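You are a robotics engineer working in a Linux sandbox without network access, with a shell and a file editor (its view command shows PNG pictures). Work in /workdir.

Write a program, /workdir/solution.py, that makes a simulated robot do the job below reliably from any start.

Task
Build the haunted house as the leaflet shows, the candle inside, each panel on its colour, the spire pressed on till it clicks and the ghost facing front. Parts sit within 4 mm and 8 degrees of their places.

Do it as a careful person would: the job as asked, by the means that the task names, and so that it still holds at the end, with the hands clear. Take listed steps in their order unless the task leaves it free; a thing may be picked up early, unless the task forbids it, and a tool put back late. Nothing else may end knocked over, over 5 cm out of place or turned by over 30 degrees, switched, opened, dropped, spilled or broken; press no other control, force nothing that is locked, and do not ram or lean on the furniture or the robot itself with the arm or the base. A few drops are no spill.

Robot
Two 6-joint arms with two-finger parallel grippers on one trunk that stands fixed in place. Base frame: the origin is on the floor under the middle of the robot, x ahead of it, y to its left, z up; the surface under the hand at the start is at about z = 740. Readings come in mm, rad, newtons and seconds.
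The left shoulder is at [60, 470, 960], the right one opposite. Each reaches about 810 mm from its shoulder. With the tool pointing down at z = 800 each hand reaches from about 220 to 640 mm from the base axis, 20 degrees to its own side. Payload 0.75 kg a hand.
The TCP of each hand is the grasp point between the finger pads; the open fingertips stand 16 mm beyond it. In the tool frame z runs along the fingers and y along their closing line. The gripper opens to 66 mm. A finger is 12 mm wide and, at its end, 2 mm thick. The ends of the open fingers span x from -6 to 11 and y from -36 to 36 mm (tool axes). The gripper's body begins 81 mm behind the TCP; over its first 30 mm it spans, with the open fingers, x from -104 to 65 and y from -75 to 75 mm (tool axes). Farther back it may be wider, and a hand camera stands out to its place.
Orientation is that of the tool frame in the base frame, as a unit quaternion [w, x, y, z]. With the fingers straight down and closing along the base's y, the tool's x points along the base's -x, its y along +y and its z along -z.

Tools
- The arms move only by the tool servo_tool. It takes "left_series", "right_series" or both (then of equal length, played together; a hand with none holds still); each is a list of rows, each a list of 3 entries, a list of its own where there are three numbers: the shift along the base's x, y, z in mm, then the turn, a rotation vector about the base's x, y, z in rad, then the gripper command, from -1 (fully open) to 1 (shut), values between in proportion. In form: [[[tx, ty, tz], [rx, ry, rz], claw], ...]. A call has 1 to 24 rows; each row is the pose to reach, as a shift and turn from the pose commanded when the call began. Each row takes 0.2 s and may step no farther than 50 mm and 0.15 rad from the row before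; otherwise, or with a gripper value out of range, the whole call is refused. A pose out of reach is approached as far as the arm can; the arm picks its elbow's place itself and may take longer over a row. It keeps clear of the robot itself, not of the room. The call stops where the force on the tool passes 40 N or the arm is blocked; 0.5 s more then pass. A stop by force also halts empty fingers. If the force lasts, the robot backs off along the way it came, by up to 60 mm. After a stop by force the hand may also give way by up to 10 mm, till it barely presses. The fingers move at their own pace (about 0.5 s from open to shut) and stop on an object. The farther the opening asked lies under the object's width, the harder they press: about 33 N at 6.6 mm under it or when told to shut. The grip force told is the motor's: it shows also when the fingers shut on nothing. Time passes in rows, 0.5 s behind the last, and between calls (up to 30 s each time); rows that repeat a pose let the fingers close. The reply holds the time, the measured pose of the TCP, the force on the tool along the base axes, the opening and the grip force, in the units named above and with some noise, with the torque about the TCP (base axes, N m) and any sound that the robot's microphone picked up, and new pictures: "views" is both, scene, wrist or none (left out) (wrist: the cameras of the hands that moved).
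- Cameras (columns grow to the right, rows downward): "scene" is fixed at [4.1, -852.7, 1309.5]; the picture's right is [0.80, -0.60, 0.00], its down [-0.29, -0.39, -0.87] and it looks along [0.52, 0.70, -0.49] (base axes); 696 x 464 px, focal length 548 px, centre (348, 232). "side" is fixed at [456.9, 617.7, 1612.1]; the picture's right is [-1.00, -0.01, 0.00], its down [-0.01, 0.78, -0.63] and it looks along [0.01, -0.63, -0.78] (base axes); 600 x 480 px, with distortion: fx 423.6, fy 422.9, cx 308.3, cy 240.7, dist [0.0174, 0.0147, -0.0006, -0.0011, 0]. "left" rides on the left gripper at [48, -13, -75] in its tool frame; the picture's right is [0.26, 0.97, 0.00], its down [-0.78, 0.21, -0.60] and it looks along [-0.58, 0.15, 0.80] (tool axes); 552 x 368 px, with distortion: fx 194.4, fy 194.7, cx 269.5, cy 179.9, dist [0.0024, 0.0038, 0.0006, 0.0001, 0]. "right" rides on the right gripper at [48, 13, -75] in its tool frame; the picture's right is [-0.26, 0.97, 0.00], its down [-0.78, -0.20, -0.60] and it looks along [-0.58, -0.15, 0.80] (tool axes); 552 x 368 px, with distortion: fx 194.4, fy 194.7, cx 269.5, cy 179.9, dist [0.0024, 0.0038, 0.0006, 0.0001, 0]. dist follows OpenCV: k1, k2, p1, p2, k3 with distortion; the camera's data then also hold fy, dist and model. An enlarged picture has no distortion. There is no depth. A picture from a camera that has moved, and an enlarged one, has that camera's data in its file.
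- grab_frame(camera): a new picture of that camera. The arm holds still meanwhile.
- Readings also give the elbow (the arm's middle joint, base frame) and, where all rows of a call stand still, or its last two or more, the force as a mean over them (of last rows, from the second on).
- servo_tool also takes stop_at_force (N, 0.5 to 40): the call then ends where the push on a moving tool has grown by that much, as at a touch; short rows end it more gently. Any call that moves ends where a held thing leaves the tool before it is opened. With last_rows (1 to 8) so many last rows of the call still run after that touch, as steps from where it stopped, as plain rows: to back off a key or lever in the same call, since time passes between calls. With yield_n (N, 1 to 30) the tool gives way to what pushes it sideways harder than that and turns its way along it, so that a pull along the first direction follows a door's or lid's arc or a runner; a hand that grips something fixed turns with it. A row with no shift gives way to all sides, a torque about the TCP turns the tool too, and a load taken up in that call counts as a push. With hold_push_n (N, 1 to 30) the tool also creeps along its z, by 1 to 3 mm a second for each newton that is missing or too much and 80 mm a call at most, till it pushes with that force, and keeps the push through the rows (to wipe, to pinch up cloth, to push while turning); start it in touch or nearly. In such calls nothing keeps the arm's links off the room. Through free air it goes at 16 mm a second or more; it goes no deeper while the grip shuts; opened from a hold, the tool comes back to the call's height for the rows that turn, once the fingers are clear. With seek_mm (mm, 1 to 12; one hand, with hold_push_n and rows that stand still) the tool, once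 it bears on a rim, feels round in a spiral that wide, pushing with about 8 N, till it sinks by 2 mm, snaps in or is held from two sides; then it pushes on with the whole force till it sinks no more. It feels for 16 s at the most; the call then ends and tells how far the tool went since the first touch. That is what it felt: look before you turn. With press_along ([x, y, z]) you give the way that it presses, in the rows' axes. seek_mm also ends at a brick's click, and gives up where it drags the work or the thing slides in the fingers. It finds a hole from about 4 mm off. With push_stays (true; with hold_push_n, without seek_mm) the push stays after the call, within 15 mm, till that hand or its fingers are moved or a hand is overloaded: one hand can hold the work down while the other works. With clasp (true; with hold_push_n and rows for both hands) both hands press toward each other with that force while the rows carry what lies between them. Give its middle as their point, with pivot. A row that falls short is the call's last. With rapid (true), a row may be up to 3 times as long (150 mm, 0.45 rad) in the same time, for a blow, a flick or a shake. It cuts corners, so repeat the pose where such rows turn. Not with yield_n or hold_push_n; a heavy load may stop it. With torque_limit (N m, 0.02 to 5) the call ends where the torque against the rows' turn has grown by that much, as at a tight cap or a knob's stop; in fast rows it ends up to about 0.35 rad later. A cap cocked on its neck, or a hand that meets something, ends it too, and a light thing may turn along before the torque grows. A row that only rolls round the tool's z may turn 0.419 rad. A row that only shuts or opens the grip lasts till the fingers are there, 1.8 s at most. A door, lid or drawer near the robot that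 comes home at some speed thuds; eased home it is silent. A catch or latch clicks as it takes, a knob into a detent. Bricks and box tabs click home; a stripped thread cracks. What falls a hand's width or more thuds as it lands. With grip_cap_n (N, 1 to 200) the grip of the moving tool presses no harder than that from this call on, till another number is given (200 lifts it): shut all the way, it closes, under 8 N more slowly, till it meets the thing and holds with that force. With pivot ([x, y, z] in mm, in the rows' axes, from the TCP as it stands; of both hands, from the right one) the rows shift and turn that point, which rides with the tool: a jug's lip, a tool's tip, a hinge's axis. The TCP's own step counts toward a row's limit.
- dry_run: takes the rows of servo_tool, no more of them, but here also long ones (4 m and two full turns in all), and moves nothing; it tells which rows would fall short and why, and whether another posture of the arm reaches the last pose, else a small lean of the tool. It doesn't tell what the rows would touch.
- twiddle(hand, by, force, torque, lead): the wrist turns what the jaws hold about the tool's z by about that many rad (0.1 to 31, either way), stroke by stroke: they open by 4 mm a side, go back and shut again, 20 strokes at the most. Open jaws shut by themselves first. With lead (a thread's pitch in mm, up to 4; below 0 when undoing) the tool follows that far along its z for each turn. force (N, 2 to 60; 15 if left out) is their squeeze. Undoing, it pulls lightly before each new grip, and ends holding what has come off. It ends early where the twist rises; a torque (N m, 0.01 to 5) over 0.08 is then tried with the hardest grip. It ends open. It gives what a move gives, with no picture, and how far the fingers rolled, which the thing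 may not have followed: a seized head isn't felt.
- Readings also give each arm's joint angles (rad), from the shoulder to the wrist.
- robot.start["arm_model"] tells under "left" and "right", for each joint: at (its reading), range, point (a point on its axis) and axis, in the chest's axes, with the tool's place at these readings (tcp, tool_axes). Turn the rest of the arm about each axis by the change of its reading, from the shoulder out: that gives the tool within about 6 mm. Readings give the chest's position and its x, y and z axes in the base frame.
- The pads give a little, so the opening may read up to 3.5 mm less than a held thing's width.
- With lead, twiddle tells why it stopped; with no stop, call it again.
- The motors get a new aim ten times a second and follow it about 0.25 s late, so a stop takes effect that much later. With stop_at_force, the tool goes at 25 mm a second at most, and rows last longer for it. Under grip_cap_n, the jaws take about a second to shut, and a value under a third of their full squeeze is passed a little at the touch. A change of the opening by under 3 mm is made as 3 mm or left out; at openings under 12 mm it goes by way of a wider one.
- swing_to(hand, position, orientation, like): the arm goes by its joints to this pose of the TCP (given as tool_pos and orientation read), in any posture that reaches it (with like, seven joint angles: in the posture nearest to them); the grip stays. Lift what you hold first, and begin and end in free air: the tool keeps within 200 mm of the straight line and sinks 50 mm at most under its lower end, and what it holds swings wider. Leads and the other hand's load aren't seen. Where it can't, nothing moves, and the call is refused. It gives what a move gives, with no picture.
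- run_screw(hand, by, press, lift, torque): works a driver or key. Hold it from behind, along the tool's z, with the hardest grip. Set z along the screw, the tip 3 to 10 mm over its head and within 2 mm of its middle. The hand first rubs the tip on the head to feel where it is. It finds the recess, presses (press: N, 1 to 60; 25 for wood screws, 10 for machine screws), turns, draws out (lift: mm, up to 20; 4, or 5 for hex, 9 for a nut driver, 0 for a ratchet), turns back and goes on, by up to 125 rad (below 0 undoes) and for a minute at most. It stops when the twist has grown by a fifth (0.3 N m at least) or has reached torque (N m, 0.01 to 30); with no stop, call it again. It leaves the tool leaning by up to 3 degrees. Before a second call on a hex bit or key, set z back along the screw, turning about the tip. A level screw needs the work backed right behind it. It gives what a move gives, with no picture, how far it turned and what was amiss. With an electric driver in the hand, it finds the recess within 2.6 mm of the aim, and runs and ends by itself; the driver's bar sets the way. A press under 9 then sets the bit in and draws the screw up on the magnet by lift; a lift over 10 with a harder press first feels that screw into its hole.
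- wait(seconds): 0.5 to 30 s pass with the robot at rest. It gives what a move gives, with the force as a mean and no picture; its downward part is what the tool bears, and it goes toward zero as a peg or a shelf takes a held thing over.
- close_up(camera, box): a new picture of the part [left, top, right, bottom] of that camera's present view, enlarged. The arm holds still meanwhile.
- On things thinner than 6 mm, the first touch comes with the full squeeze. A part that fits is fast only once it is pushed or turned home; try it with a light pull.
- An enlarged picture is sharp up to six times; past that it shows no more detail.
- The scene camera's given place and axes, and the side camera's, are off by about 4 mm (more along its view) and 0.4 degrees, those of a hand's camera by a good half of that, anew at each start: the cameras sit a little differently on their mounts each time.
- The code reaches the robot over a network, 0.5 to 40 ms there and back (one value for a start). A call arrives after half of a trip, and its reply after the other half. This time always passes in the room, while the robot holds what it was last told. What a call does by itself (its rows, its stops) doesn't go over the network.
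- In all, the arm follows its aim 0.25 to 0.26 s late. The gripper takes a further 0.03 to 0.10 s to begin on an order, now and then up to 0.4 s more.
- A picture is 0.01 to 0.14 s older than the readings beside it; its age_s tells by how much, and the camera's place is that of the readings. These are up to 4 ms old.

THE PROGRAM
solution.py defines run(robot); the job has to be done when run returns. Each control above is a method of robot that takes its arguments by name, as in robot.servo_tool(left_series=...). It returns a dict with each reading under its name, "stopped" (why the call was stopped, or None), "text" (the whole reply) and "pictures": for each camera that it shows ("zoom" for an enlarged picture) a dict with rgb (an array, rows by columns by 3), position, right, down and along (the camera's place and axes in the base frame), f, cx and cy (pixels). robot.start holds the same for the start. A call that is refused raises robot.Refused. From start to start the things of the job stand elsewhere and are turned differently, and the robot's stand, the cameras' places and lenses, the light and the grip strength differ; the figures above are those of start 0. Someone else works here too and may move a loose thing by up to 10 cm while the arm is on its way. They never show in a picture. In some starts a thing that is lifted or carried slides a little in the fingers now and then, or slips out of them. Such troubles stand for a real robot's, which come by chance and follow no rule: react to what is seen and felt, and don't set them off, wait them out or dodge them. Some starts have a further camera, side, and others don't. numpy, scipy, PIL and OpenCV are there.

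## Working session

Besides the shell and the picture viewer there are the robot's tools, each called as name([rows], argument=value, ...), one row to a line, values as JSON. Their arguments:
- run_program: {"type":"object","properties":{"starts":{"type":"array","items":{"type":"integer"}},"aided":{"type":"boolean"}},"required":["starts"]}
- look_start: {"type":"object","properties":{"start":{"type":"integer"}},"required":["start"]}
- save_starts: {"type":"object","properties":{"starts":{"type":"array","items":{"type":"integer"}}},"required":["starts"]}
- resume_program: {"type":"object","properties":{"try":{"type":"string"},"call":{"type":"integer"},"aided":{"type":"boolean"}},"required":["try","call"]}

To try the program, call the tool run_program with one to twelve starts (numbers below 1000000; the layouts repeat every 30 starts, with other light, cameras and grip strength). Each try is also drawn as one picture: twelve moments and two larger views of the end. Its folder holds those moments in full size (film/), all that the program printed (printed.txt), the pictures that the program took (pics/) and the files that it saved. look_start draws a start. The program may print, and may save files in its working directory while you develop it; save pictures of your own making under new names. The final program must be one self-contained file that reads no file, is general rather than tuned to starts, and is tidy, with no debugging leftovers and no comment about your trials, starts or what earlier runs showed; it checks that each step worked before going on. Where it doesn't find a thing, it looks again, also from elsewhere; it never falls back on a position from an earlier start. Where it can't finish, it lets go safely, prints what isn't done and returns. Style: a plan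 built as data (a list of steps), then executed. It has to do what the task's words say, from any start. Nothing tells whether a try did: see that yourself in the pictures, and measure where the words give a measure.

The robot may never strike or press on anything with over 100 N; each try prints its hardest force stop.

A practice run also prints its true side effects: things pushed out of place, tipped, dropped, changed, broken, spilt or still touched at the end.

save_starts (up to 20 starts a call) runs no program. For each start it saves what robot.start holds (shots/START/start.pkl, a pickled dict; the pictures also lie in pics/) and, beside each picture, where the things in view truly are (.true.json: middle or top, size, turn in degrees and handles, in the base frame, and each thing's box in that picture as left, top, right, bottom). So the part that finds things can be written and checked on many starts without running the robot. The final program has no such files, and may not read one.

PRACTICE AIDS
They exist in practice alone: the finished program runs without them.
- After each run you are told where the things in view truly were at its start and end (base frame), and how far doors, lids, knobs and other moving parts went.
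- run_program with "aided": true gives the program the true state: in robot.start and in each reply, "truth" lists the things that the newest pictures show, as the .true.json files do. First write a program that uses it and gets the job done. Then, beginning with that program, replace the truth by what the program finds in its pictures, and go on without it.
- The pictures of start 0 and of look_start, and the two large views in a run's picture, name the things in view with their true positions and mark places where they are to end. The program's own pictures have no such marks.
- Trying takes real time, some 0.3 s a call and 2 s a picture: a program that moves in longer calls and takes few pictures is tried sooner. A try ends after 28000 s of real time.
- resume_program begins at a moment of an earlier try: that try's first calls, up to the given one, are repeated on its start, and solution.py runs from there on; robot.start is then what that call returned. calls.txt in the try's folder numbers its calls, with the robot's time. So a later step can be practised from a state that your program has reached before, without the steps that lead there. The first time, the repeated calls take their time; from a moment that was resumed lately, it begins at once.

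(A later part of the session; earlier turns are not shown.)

```bash
cd /workdir; cat src/h_route.py; cat solution.py; cat dev/core.py dev/hooks.py dev/off.py dev/t24.py
```

```text
# ---------------------------------------------------------------- routes

STANDOFF, GAPE, LIFT, HOVER = 40.0, 14.0, 30.0, 22.0
BACKED = pose((0, 0, -STANDOFF))
ALOFT = pose((500, 0, 1500))
LAWN_SPOTS = [(105, 80), (105, 25), (55, -58), (0, -72), (-105, -35), (-108, 85)]
MEETINGS = np.array([pose(spot, rot_z(yaw * DEG) @ rot_y(pitch * DEG) @ rot_x(roll * DEG))
                     for spot in [(290, 0, 1000), (290, 0, 1060), (350, 0, 1110), (330, 110, 1060), (330, -110, 1060)]
                     for yaw in range(0, 360, 20) for pitch in range(-60, 61, 20) for roll in (-35, 0, 35)])


@dataclass
class Hold:
    """One arm's share in carrying a thing: its grasp, and the thing's poses where it takes it and lets go."""
    arm: Arm
    grasp: Grasp
    start: np.ndarray
    end: np.ndarray


def open_hand(grasp):
    return hand_model(round(grasp.width + GAPE))


@functools.lru_cache(None)
def fitting_grasps(model):
    """The grasps at which the open hand keeps clear of the thing itself."""
    space = Space([(ALOFT, model)])
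    return [grasp for grasp in model.grasps if space.clearance([(ALOFT @ grasp.pose, open_hand(grasp))], 3) > 2.5]


def crowding(room):
    return ((12 - room) / 6) ** 2 if room > 2.5 else np.inf


def effort(arm, stages):
    """The worst strain among tool poses that follow one another; inf where the wrist would flip between them."""
    q = arm.postures(stages)
    return np.where(np.abs(q - q[0]).max((0, -1)) < 1.2, arm.chain.strain(q).max(0), np.inf)


class Station:
    """Alike poses of a thing at one place, and what it costs to hold it there, by arm, pose and grasp."""

    def __init__(self, arms, grasps, poses, rise, space):
        self.arms, self.grasps, self.poses, self.space = arms, grasps, poses, space
        tools = poses[:, None] @ np.array([grasp.pose for grasp in grasps])
        self.stages = np.array([tools, raised(tools, rise), tools @ BACKED])
        self.strain = np.array([effort(arm, self.stages) for arm in arms])

    def crowding(self, k, n, arm=None):
        room, grasp = 12.0, self.grasps[n]
        for T in self.stages[:, k, n]:
            if room > 2.5:
                room = self.space.clearance([(T, open_hand(grasp))] + ([arm.forearm_at(T)] if arm else []), room)
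        return crowding(room)

    def cheapest(self):
        """For each arm and grasp the least cost, and the number of the pose that gives it."""
        costs, numbers = np.full(self.strain.shape[::2], np.inf), np.zeros(self.strain.shape[::2], int)
        for a, n in np.ndindex(costs.shape):
            for k in np.argsort(self.strain[a, :, n]):
                if self.strain[a, k, n] < costs[a, n]:
                    cost = self.strain[a, k, n] + self.crowding(k, n, self.arms[a])
                    if cost < costs[a, n]:
                        costs[a, n], numbers[a, n] = cost, k
        return costs, numbers

    def best(self, further, limit):
        """The cheapest way (arm, pose, grasp) to hold it here, given further costs for each arm and grasp."""
        costs, way = self.strain + further[:, None], None
        for a, k, n in zip(*np.unravel_index(np.argsort(costs, axis=None)[:80], costs.shape)):
            if costs[a, k, n] < limit:
                cost = costs[a, k, n] + self.crowding(k, n, self.arms[a])
                if cost < limit:
                    limit, way = cost, (a, k, n)
        return (limit, way) if way else (np.inf, None)

    def after(self, moves):
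        """Roughly the least cost for each arm and grasp, had the place and all round it made each of these moves."""
        costs = np.full((len(moves), *self.strain.shape[::2]), np.inf)
        for n in range(len(self.grasps)):
            crowd = np.array([self.crowding(k, n) for k in range(len(self.poses))])
            roomy = np.isfinite(crowd)
            if roomy.any():
                stages = moves[:, None] @ self.stages[:, None, roomy, n]
                costs[..., n] = np.array([effort(arm, stages) + crowd[roomy] for arm in self.arms]).min(-1).T
        return costs


class Router:
    """Chooses arms and grasps that take a thing to its place: directly, by setting it down or by the other hand."""

    def __init__(self, scene):
        self.scene = scene

    def free_spots(self, thing):
        """Poses in which a thing could stand on the lawn or on the table."""
        scene, base, foot = self.scene, self.scene.things['base'], -thing.model.low[2]
        lawn = [base.pose @ pose((x, y, foot)) for x, y in LAWN_SPOTS]
        table = [pose((x, y, TABLE_Z + foot)) for x in np.arange(scene.front + 25, 600, 60) for y in range(-300, 301, 60)]
        found = []
        for spots, but, room in ((lawn, [base, thing], 10), (table, [thing], 30)):
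            space = Space([(other.pose, other.model) for other in scene.present(but)], 0)
            found += [T for T in spots if space.clearance([(T, thing.model)], room) >= room]
        return found

    def route(self, thing, seats, shunned=(), direct=False):
        """The holds that take a thing to one of these poses, and their cost. It shuns holds that have failed."""
        arms, model = self.scene.arms, thing.model
        space, grasps = self.scene.space(but=[thing]), list(fitting_grasps(model))
        if thing.holder in arms:
            grasps.append(Grasp(inverse(thing.local), thing.holder.opening + 2, 0))
            starts, taking = [thing.pose], np.full((2, len(grasps)), np.inf)
            taking[arms.index(thing.holder), -1], first = 0, np.zeros(taking.shape, int)
        else:
            starts = model.alike(thing.pose)
            taking, first = Station(arms, grasps, starts, LIFT, space).cheapest()
            for hold in shunned:
                taking[arms.index(hold.arm)] += [2 * (grasp is hold.grasp) for grasp in grasps]
        ends = np.concatenate([model.alike(seat) for seat in seats])
        giving, last = Station(arms, grasps, ends, model.entry + HOVER, space).cheapest()
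        own = np.array([grasp.cost for grasp in grasps])
        a, n = np.unravel_index((taking + giving + own).argmin(), taking.shape)
        cost = (taking + giving + own)[a, n]
        holds = [Hold(arms[a], grasps[n], starts[first[a, n]], ends[last[a, n]])]
        taking, giving = taking + own + model.bother, giving + own
        if cost > taking.min() + giving.min() and not direct:
            relay = (self.via_stand if model.stands else self.via_air)(thing, grasps, taking, giving, cost, space)
            if relay:
                cost, (a, left, m), (b, taken, n) = relay
                holds = [Hold(arms[a], grasps[m], starts[first[a, m]], left), Hold(arms[b], grasps[n], taken, ends[last[b, n]])]
        return holds, cost

    def via_stand(self, thing, grasps, taking, giving, limit, space):
        """The cheapest way to set a thing down and to take it anew: its cost, and twice an arm, a pose and a grasp."""
        model, relay = thing.model, None
        stations = [Station(self.scene.arms, grasps, model.alike(T @ flat_pose(0, 0, 0, yaw)), LIFT, space)
                    for T in self.free_spots(thing) for yaw in np.arange(0, 360, 40 if model.turns else 360) * DEG]
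        least = np.array([[(station.strain + further[:, None]).min() for further in (taking, giving)] for station in stations])
        for k in np.argsort(least.sum(1)) if stations else ():
            if least[k].sum() >= limit:
                break
            station = stations[k]
            cost, one = station.best(taking, limit - least[k, 1] - 0.2)
            more, two = station.best(giving, limit - cost) if one else (0, None)
            if two:
                limit = cost + more
                relay = (limit, *((a, station.poses[j], n) for a, j, n in (one, two)))
        return relay

    def via_air(self, thing, grasps, taking, giving, limit, space):
        """The same for passing it from one hand to the other."""
        arms, model, relay, tried = self.scene.arms, thing.model, None, 0
        costs, places = taking[:, :, None] + giving[::-1, None], MEETINGS @ pose(-model.middle)
        hand_round = functools.lru_cache(None)(lambda m: Space([(ALOFT @ grasps[m].pose, open_hand(grasps[m]))]))
        for a, m, n in zip(*np.unravel_index(np.argsort(costs, axis=None), costs.shape)):
            if costs[a, m, n] + 0.3 >= limit or tried > 20:
                break
            for turn in model.alike(np.eye(4)):
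                tools = grasps[m].pose, turn @ grasps[n].pose
                if tools[0][:3, 2] @ tools[1][:3, 2] > 0.8 or norm(apply(tools[0], PAD) - apply(tools[1], PAD)) < 20:
                    continue
                cost = costs[a, m, n] + crowding(hand_round(m).clearance([(ALOFT @ tools[1], open_hand(grasps[n]))], 16) - 4)
                if cost >= limit:
                    continue
                tried += 1
                pair = (arms[a], arms[1 - a])
                strain = sum(effort(arm, np.array([places @ tool, places @ tool @ BACKED @ BACKED])) for arm, tool in zip(pair, tools))
                for k in np.argsort(strain)[:30]:
                    if cost + strain[k] < limit:
                        one, two = ([(places[k] @ tool, hand_model(30)), arm.forearm_at(places[k] @ tool)] for arm, tool in zip(pair, tools))
                        if min(space.clearance(one + two + [(places[k], model)], 30), Space(one).clearance(two[1:], 30),
                               Space(two).clearance(one[1:], 30)) >= 30:
                            limit = cost + strain[k]
                            relay = (limit, (a, places[k], m), (1 - a, places[k] @ turn, n))
        return relay

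    def prospects(self, jobs, host, moves):
        """Roughly what the jobs (a part, its seat on the base) would cost after each of these moves of a host."""
        scene, base = self.scene, self.scene.things['base']
        built, gone, total = [(thing.pose, thing.model) for thing in scene.family(base)], scene.family(base), 0
        for thing, seat in jobs:
            model, grasps, still = thing.model, fitting_grasps(thing.model), np.eye(4)[None]
            gone.append(thing)
            if host is base or thing.holder is host:
                own = np.array([grasp.cost for grasp in grasps])
                source = Station(scene.arms, grasps, model.alike(thing.pose), LIFT, scene.space(but=gone))
                target = Station(scene.arms, grasps, model.alike(base.pose @ seat), model.entry + HOVER, Space(built))
                taking, giving = source.after(still if host is base else moves) + own, target.after(moves if host is base else still)
                ends = np.minimum([taking.min((1, 2)) + 0 * moves[:, 0, 0], giving.min((1, 2)) + 0 * moves[:, 0, 0]], 20)
                total = total + np.minimum((taking + giving).min((1, 2)), ends.sum(0) + model.bother) ** 1.5
            built.append((base.pose @ seat, model))
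        return total

    def best_tow(self, jobs, host, handle, home, leash, but=()):
        """The move of a host, towed straight by a part on it, that eases the jobs most; it stays within a leash of its home."""
        scene, T = self.scene, host.pose
        board, grip = Model(host.model.solids[:1]), handle.pose[:3, 3]
        space = Space([(thing.pose, thing.model) for thing in scene.present(scene.family(host) + list(but))], 0)
        room = min(space.clearance([(T, board)], 9), 9) - 1

        def towed(shift):
            turn = np.cross(grip - apply(T, board.middle), shift)[2] / (1.1 * board.radius ** 2)
            return flat_pose(*(grip + shift), turn) @ pose(-grip)

        ticks = np.linspace(-leash, leash, 25)
        shifts = [np.zeros(3)] + [shift for shift in np.array([(x, y, 0) for x in ticks for y in ticks])
                                  if norm((towed(shift) @ T - home)[:2, 3]) < leash and (towed(shift) @ T)[0, 3] > scene.front + 80
                                  and all(space.clearance([(towed(share * shift) @ T, board)], room) >= room for share in (1, 0.7, 0.35))]
        moves = np.array([towed(shift) for shift in shifts])
        overhang = np.maximum(scene.front - (moves[:, 0] @ T @ np.c_[board.corners, np.ones(8)].T).min(1), 0)
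        costs = self.prospects(jobs, host, moves) + (overhang / 20) ** 2 + np.linalg.norm(shifts, axis=1) / 25
        costs[0] -= 6
        return moves[costs.argmin()], costs[0] - costs.min()
import sys,time; sys.path.insert(0,'/workdir/dev')
import core,hooks
from dbg import *
def run(robot):
    wrap,L=hooks.install(vars(core))
    sc=Scene(robot); mv=Mover(sc); fi=Finder(sc,mv); t0=time.time()
    wrap(Finder,'search',lambda r,f,t,near=None:L('search',t.name,r))
    fi.survey()
    print(round(time.time()-t0),'s; missing',[t.name for t in sc.things.values() if not t.found],sc.things['ghost'].model.turns)
    pickle.dump({t.name:(t.pose,t.holder and t.holder.name,t.model.turns) for t in sc.present()},open('things.pkl','wb'))
import glob,os
for _f in sorted(glob.glob('/workdir/src/[a-z]_*.py')):
    exec(compile(open(_f).read(),_f,'exec'))
"development logging: wraps the classes in the namespace g"
import time,pickle,os,cv2,numpy as np
def install(g,truth=None):
    t0=time.time(); log=open('log.txt','w'); st=dict(n=0,pic=None,im=None); os.makedirs('fit',exist_ok=True)
    np.set_printoptions(precision=1,suppress=True,linewidth=200)
    def L(*a): print('%4d'%(time.time()-t0),*a,file=log,flush=True)
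    g['L']=L; Scene,Arm,gap,inverse=g['Scene'],g['Arm'],g['gap'],g['inverse']
    def wrap(cls,name,after=None,before=None):
        f=getattr(cls,name)
        def w(self,*a,**k):
            if before: before(self,*a,**k)
            r=f(self,*a,**k)
            if after: after(r,self,*a,**k)
            return r
        setattr(cls,name,w)
    def pic(p,sc,arm,points=None):
        st['n']+=1; p.n=st['n']; p.im=cv2.resize(p.rgb[:,:,::-1],None,fx=1.5,fy=1.5,interpolation=cv2.INTER_CUBIC); cv2.imwrite('fit/%03d.jpg'%p.n,p.im)
        pickle.dump(dict(rgb=cv2.imencode('.png',p.rgb)[1],f=p.f,centre=p.centre,T=p.pose,side=arm.side,hands={a.side:(a.pose,a.opening,a.q) for a in sc.arms},things={t.name:t.pose for t in sc.present()}),open('fit/%03d.pkl'%p.n,'wb'))
    wrap(Scene,'picture',pic)
    def fit(f,sc,p,t):
        L('  p%d %s %s sh %.2f n %d su %.0f'%(p.n,p.arm.side[0],t.name,f.share,f.count,f.surprise),gap(t.pose,f.pose)*[1,1,1,57,57,57])
        if f.edges is not None:
            u,_,_=f.edges.drawn(p,inverse(p.pose)@f.pose)
            for q,ok in zip((u+.5)*1.5-.5,f.good): cv2.circle(p.im,(int(q[0]*16),int(q[1]*16)),14,(0,255,0) if ok else (0,0,255),-1,cv2.LINE_AA,4)
        cv2.putText(p.im,'%d %s %s %.2f'%(p.n,p.arm.side[0],t.name,f.share),(4,20+20*getattr(p,'k',0)),0,.7,(255,0,255),2); p.k=getattr(p,'k',0)+1
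        cv2.imwrite('fit/%03d.jpg'%p.n,p.im)
    wrap(Scene,'fit',fit)
    def moved(r,a,reply):
        a.calls=getattr(a,'calls',0)+1
        if a.stopped: L('  STOP',a.side,a.stopped)
        for line in reply['text'].split('\n'):
            if 'sound' in line.lower() or 'click' in line.lower() or 'thud' in line.lower(): L('  SOUND',line[:200])
    wrap(Arm,'moved',moved)
    return wrap,L
from fake import *
from lay import *
SEATS=[('candle',(0,40,-8),0),('post 1',(-50,-10,0),0),('post 2',(50,-10,0),0),('post 3',(-50,90,0),0),('post 4',(50,90,0),0),
 ('yellow panel',(-50,40,0),90),('green panel',(0,90,0),0),('orange panel',(0,-10,0),0),('purple panel',(50,40,0),90),('ceiling',(0,40,100),0),('roof',(0,40,105),0),('spire',(0,40,175),0),
 ('pumpkin',(-50,-56,0),0),('ghost',(106,-25.6,0),0),('tree',(-108,40,0),0),('fence 1',(-85,-95,0),0),('fence 2',(85,-95,0),0)]
def world(s):
    rb=Fake(s); sc=Scene(rb); rb.bind(sc); P=true_poses(s)
    f=f'/workdir/runs/015_start{s}/things.pkl'
    if os.path.exists(f):
        d=pickle.load(open(f,'rb')); P['pumpkin']=flat_pose(*d['pumpkin'][0][:2,3],740)
    elif s==20: P['pumpkin']=pose((231,-252,740))
    if 'ghost' not in P:
        g=named(s,'ghost')[0]; P['ghost']=flat_pose(*g['centre'][:2],740,g['yaw']*DEG)@sc.things['ghost'].model.rests[1]
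    sc.things['ghost'].model=ghost_model(True)
    for n,T in P.items():
        t=sc.things[n]
        if t.holder is None: t.put(None,T,spread(.3,.3,.3,.3))
    corners=np.concatenate([apply(t.pose,t.model.corners) for t in sc.present()])
    sc.floor,sc.front,sc.back=TABLE_Z,corners[:,0].min(),corners[:,0].max()+10
    return rb,sc
def rehearse(sc,verbose=False):
    ro=Router(sc); base=sc.things['base']; out=[]
    for n,p,y in SEATS:
        t=sc.things[n]; seat=flat_pose(*p,y*DEG)
        if t.found:
            t0=time.time(); H,c=ro.route(t,[base.pose@seat]); out.append((n,c,''.join(h.arm.side[0] for h in H),time.time()-t0))
        t.put(base,seat,spread(.3,.3,.3,.3))
    return out
def show(out): return ' '.join('%s:%s%.1f'%(n[:2]+n[-1],a,c) for n,c,a,t in out)+' t=%.0f'%sum(o[3] for o in out)
if __name__=='__main__':
    import sys
    for s in map(int,sys.argv[1:]):
        rb,sc=world(s); print(s,show(rehearse(sc)))
from off import *
import sys
for s in map(int,sys.argv[1:]):
    rb,sc=world(s); ro=Router(sc); th=sc.things; base=th['base']; t0=time.time()
    jobs=[(th[n],flat_pose(*p,y*DEG)) for n,p,y in SEATS if th[n].found]
    c=ro.route(th['candle'],[base.pose@jobs[0][1]])[1]; th['candle'].put(base,jobs[0][1],spread(1,1,1,1)); o=f'{s:2d} c{c:.1f} fr{sc.front:.0f}'
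    for host,handle,leash in((base,th['candle'],180),(th['panel rack'],th['fence 1'],44)):
        M,g=ro.best_tow(jobs[1:],host,handle,host.pose,leash,[th['pumpkin']]); d=gap(host.pose,M@host.pose); host.put(None,M@host.pose,spread(1,1,1,1)); o+=' (%d,%d,%d)'%(d[0],d[1],d[5]/DEG)
    o+=' min%d t%.0f '%(apply(base.pose,base.model.corners)[:,0].min(),time.time()-t0)
    pk=th['pumpkin']
    if pk.found and Space([(base.pose,base.model)],0).clearance([(pk.pose,pk.model)])<5: pk.put(base,pose((105,80,0)),spread(1,1,1,1)); o+='aside'
    SE=SEATS.pop(0); r=rehearse(sc); SEATS.insert(0,SE)
    print(o,show([x for x in r if x[1]>3.5 or len(x[2])>1]),flush=True)
```

View /workdir/start0/pics/000_side.png

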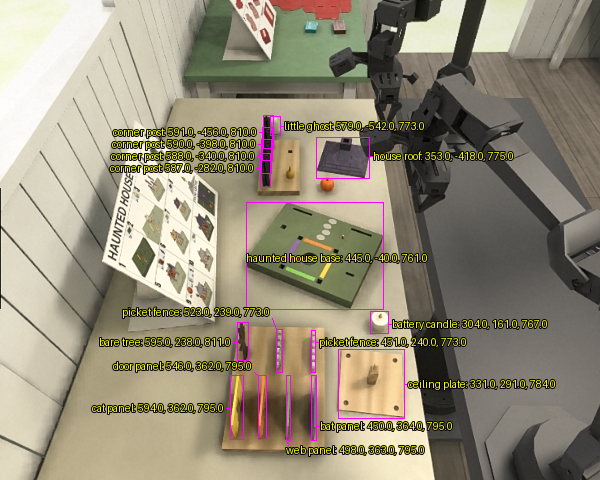

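```bash
cd /workdir; cat dev/dbg.py dev/fake.py dev/lay.py dev/sub.py; tail -5 runs/015_start0/calls.txt; head -30 runs/015_start0/calls.txt; ls runs/015_start0
```

```text
from core import *
import pickle,time
np.set_printoptions(precision=2,suppress=True,linewidth=200)
def draw(pic,fits,k=2):
    im=cv2.resize(pic.rgb[:,:,::-1],None,fx=k,fy=k,interpolation=cv2.INTER_CUBIC)
    for f in fits:
        if f.edges is None: continue
        u,_,_=f.edges.drawn(pic,inverse(pic.pose)@f.pose)
        for p,g in zip((u+.5)*k-.5,f.good): cv2.circle(im,(int(p[0]*16),int(p[1]*16)),7*k,(0,255,0) if g else (0,0,255),-1,cv2.LINE_AA,4)
    return im
def wire(im,pic,T,solids,col=(255,255,0),k=2,allv=False):
    view=inverse(pic.pose)@T; eye=inverse(view)[:3,3]
    for s in solids:
        fc=np.einsum('ijk,ik->ij',s.normals,unit(eye-s.ends[:,0]))
        m=((fc[:,0]>0)!=(fc[:,1]>0))|((fc.min(1)>0)&((s.normals[:,0]*s.normals[:,1]).sum(1)<0.8))
        for a,b in apply(view,s.ends[m]):
            if a[2]<3 and b[2]<3: continue
            if a[2]<3: a=b+(a-b)*(b[2]-3)/(b[2]-a[2])
            if b[2]<3: b=a+(b-a)*(a[2]-3)/(a[2]-b[2])
            u=np.clip((pic.pixels(np.array([a,b]))+.5)*k-.5,-3e4,3e4)
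            cv2.line(im,tuple((u[0]*16).astype(int)),tuple((u[1]*16).astype(int)),col,1,cv2.LINE_AA,4)
    return im
class Still:
    "a saved picture with a fixed pose"
    def __new__(cls,d):
        p=Picture.__new__(StillPic); p.rgb=d['rgb']; p.f=d['f']; p.centre=d['centre']; p.size=np.array(p.rgb.shape[1::-1])
        p.plain=p.rgb.astype(np.float32); p.log=np.log(cv2.GaussianBlur(p.plain,(0,0),.6)+BLACK_LEVEL); p.T=d['T']; p.d=d; return p
class StillPic(Picture):
    @property
    def pose(self): return self.T
def keep(sc,pic,name,**more):
    return dict(name=name,rgb=pic.rgb,f=pic.f,centre=pic.centre,T=pic.pose,side=pic.arm.side,hands={a.side:(a.pose,a.opening) for a in sc.arms},q=pic.arm.q,**more)
def truth(robot,name,k=0):
    return [t for t in robot.start['truth'] if name in t['name']][k]
def saved(run,n):
    import types
    d=pickle.load(open(glob.glob(f'/workdir/runs/{run}/fit/{n:03d}.pkl')[0],'rb')); d['rgb']=cv2.imdecode(d['rgb'],1); p=Still(d); p.arm=types.SimpleNamespace(balance=np.zeros(3))
    p.hands=[(None,T,fingers_model(round(o)) if h==d['side'] else hand_model(round(o))) for h,(T,o,q) in d['hands'].items()]
    return p
from dbg import *
class Fake:
    "perfect arms, blank pictures"
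    class Refused(Exception): pass
    def __init__(s,n):
        s.start=pickle.load(open(f'/workdir/shots/{n}/start.pkl','rb')); s.r={k:v for k,v in s.start.items() if k.startswith(('left','right'))}; s.calls=0; s.rows=0
    def bind(s,sc): s.sc=sc; s.cmd={a.side:a.command for a in sc.arms}
    def reply(s,side,claw=None):
        a=[a for a in s.sc.arms if a.side==side][0]; q=a.chain.angles(s.cmd[side]); T=a.chain.forward(q)
        s.r.update({side+'_joint angles':np.insert(q,2,0),side+'_tool_pos':T[:3,3],side+'_orientation':np.roll(Rotation.from_matrix(T[:3,:3]).as_quat(),1)})
        if claw is not None: s.r[side+'_opening']=33*(1-claw)
        s.calls+=1
        return dict(s.r,stopped=None,text='')
    def swing_to(s,hand,position,orientation,like):
        s.cmd[hand]=pose(position,Rotation.from_quat(np.roll(orientation,-1)).as_matrix()); return s.reply(hand)
    def servo_tool(s,left_series=None,right_series=None,**k):
        side='left' if left_series else 'right'; rows=left_series or right_series; p,r,c=rows[-1]; T=s.cmd[side]; s.rows+=len(rows)
        s.cmd[side]=pose(T[:3,3]+p,rotation(r)@T[:3,:3]); return s.reply(side,c)
Arm.band=lambda self,q: np.zeros((2,6))
import json,glob
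import numpy as np
from core import *
def truths(s):
    out={}
    for f in glob.glob(f'/workdir/shots/{s%30}/pics/*.true.json'):
        d=json.load(open(f)); d=d['things'] if isinstance(d,dict) else d
        for t in d: out[(t['name'],tuple(t['centre']))]=t
    return list(out.values())
def named(s,n): return sorted([t for t in truths(s) if n in t['name']],key=lambda t:(t['centre'][0] if 'fence' in n else -t['centre'][1]))
def true_poses(s):
    "name -> pose, from the saved truth (no pumpkin)"
    P={}; fp=lambda t,z:flat_pose(*t['centre'][:2],z,t['yaw']*DEG)
    P['base']=fp(named(s,'base')[0],770)
    ps=named(s,'post'); P['post rack']=flat_pose(*np.mean([t['centre'] for t in ps],0)[:2],760,ps[0]['yaw']*DEG)
    for k,t in enumerate(ps): P[f'post {k+1}']=fp(t,760)
    P['spire']=P['post rack']@pose((-56,-68,0))
    fs=named(s,'fence'); P['fence 1'],P['fence 2']=fp(fs[0],760),fp(fs[1],760); P['panel rack']=P['fence 2']@pose((-62,0,0))
    for n,c,y in(('bat','purple',-72),('web','green',-24),('door','orange',24),('cat','yellow',72)): P[c+' panel']=P['panel rack']@pose((-62,y,-14))
    P['tree']=fp(named(s,'tree')[0],760); P['roof']=fp(named(s,'roof')[0],740); P['ceiling']=fp(named(s,'ceiling')[0],740); P['candle']=fp(named(s,'candle')[0],740)
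    g=named(s,'ghost')[0]
    if g['centre'][2]>760: P['ghost']=fp(g,g['centre'][2]-21)
    return P
def sub(f,a,b,n=1):
    f='/workdir/'+f; s=open(f).read(); assert s.count(a)>=1,(f,a); open(f,'w').write(s.replace(a,b) if n==0 else s.replace(a,b,n))
60 137.9 s close_up
61 145.1 s servo_tool
62 145.1 s close_up
63 149.4 s servo_tool
64 149.4 s close_up
1 0.9 s swing_to
2 1.6 s swing_to
3 5.3 s servo_tool
4 10.8 s servo_tool
5 11.5 s servo_tool
6 11.5 s close_up
7 15.9 s servo_tool
8 15.9 s close_up
9 20.2 s servo_tool
10 20.3 s close_up
11 24.7 s servo_tool
12 24.7 s close_up
13 30.3 s servo_tool
14 32.2 s servo_tool
15 32.2 s close_up
16 36.3 s servo_tool
17 36.3 s close_up
18 41.8 s servo_tool
19 44.3 s servo_tool
20 44.3 s close_up
21 49.5 s servo_tool
22 49.6 s close_up
23 54.0 s servo_tool
24 54.0 s close_up
25 57.0 s servo_tool
26 60.3 s servo_tool
27 60.3 s close_up
28 63.4 s servo_tool
29 63.4 s close_up
30 67.5 s servo_tool
calls.txt
film
film.png
fit
log.txt
pics
printed.txt
solution.py
things.pkl
```

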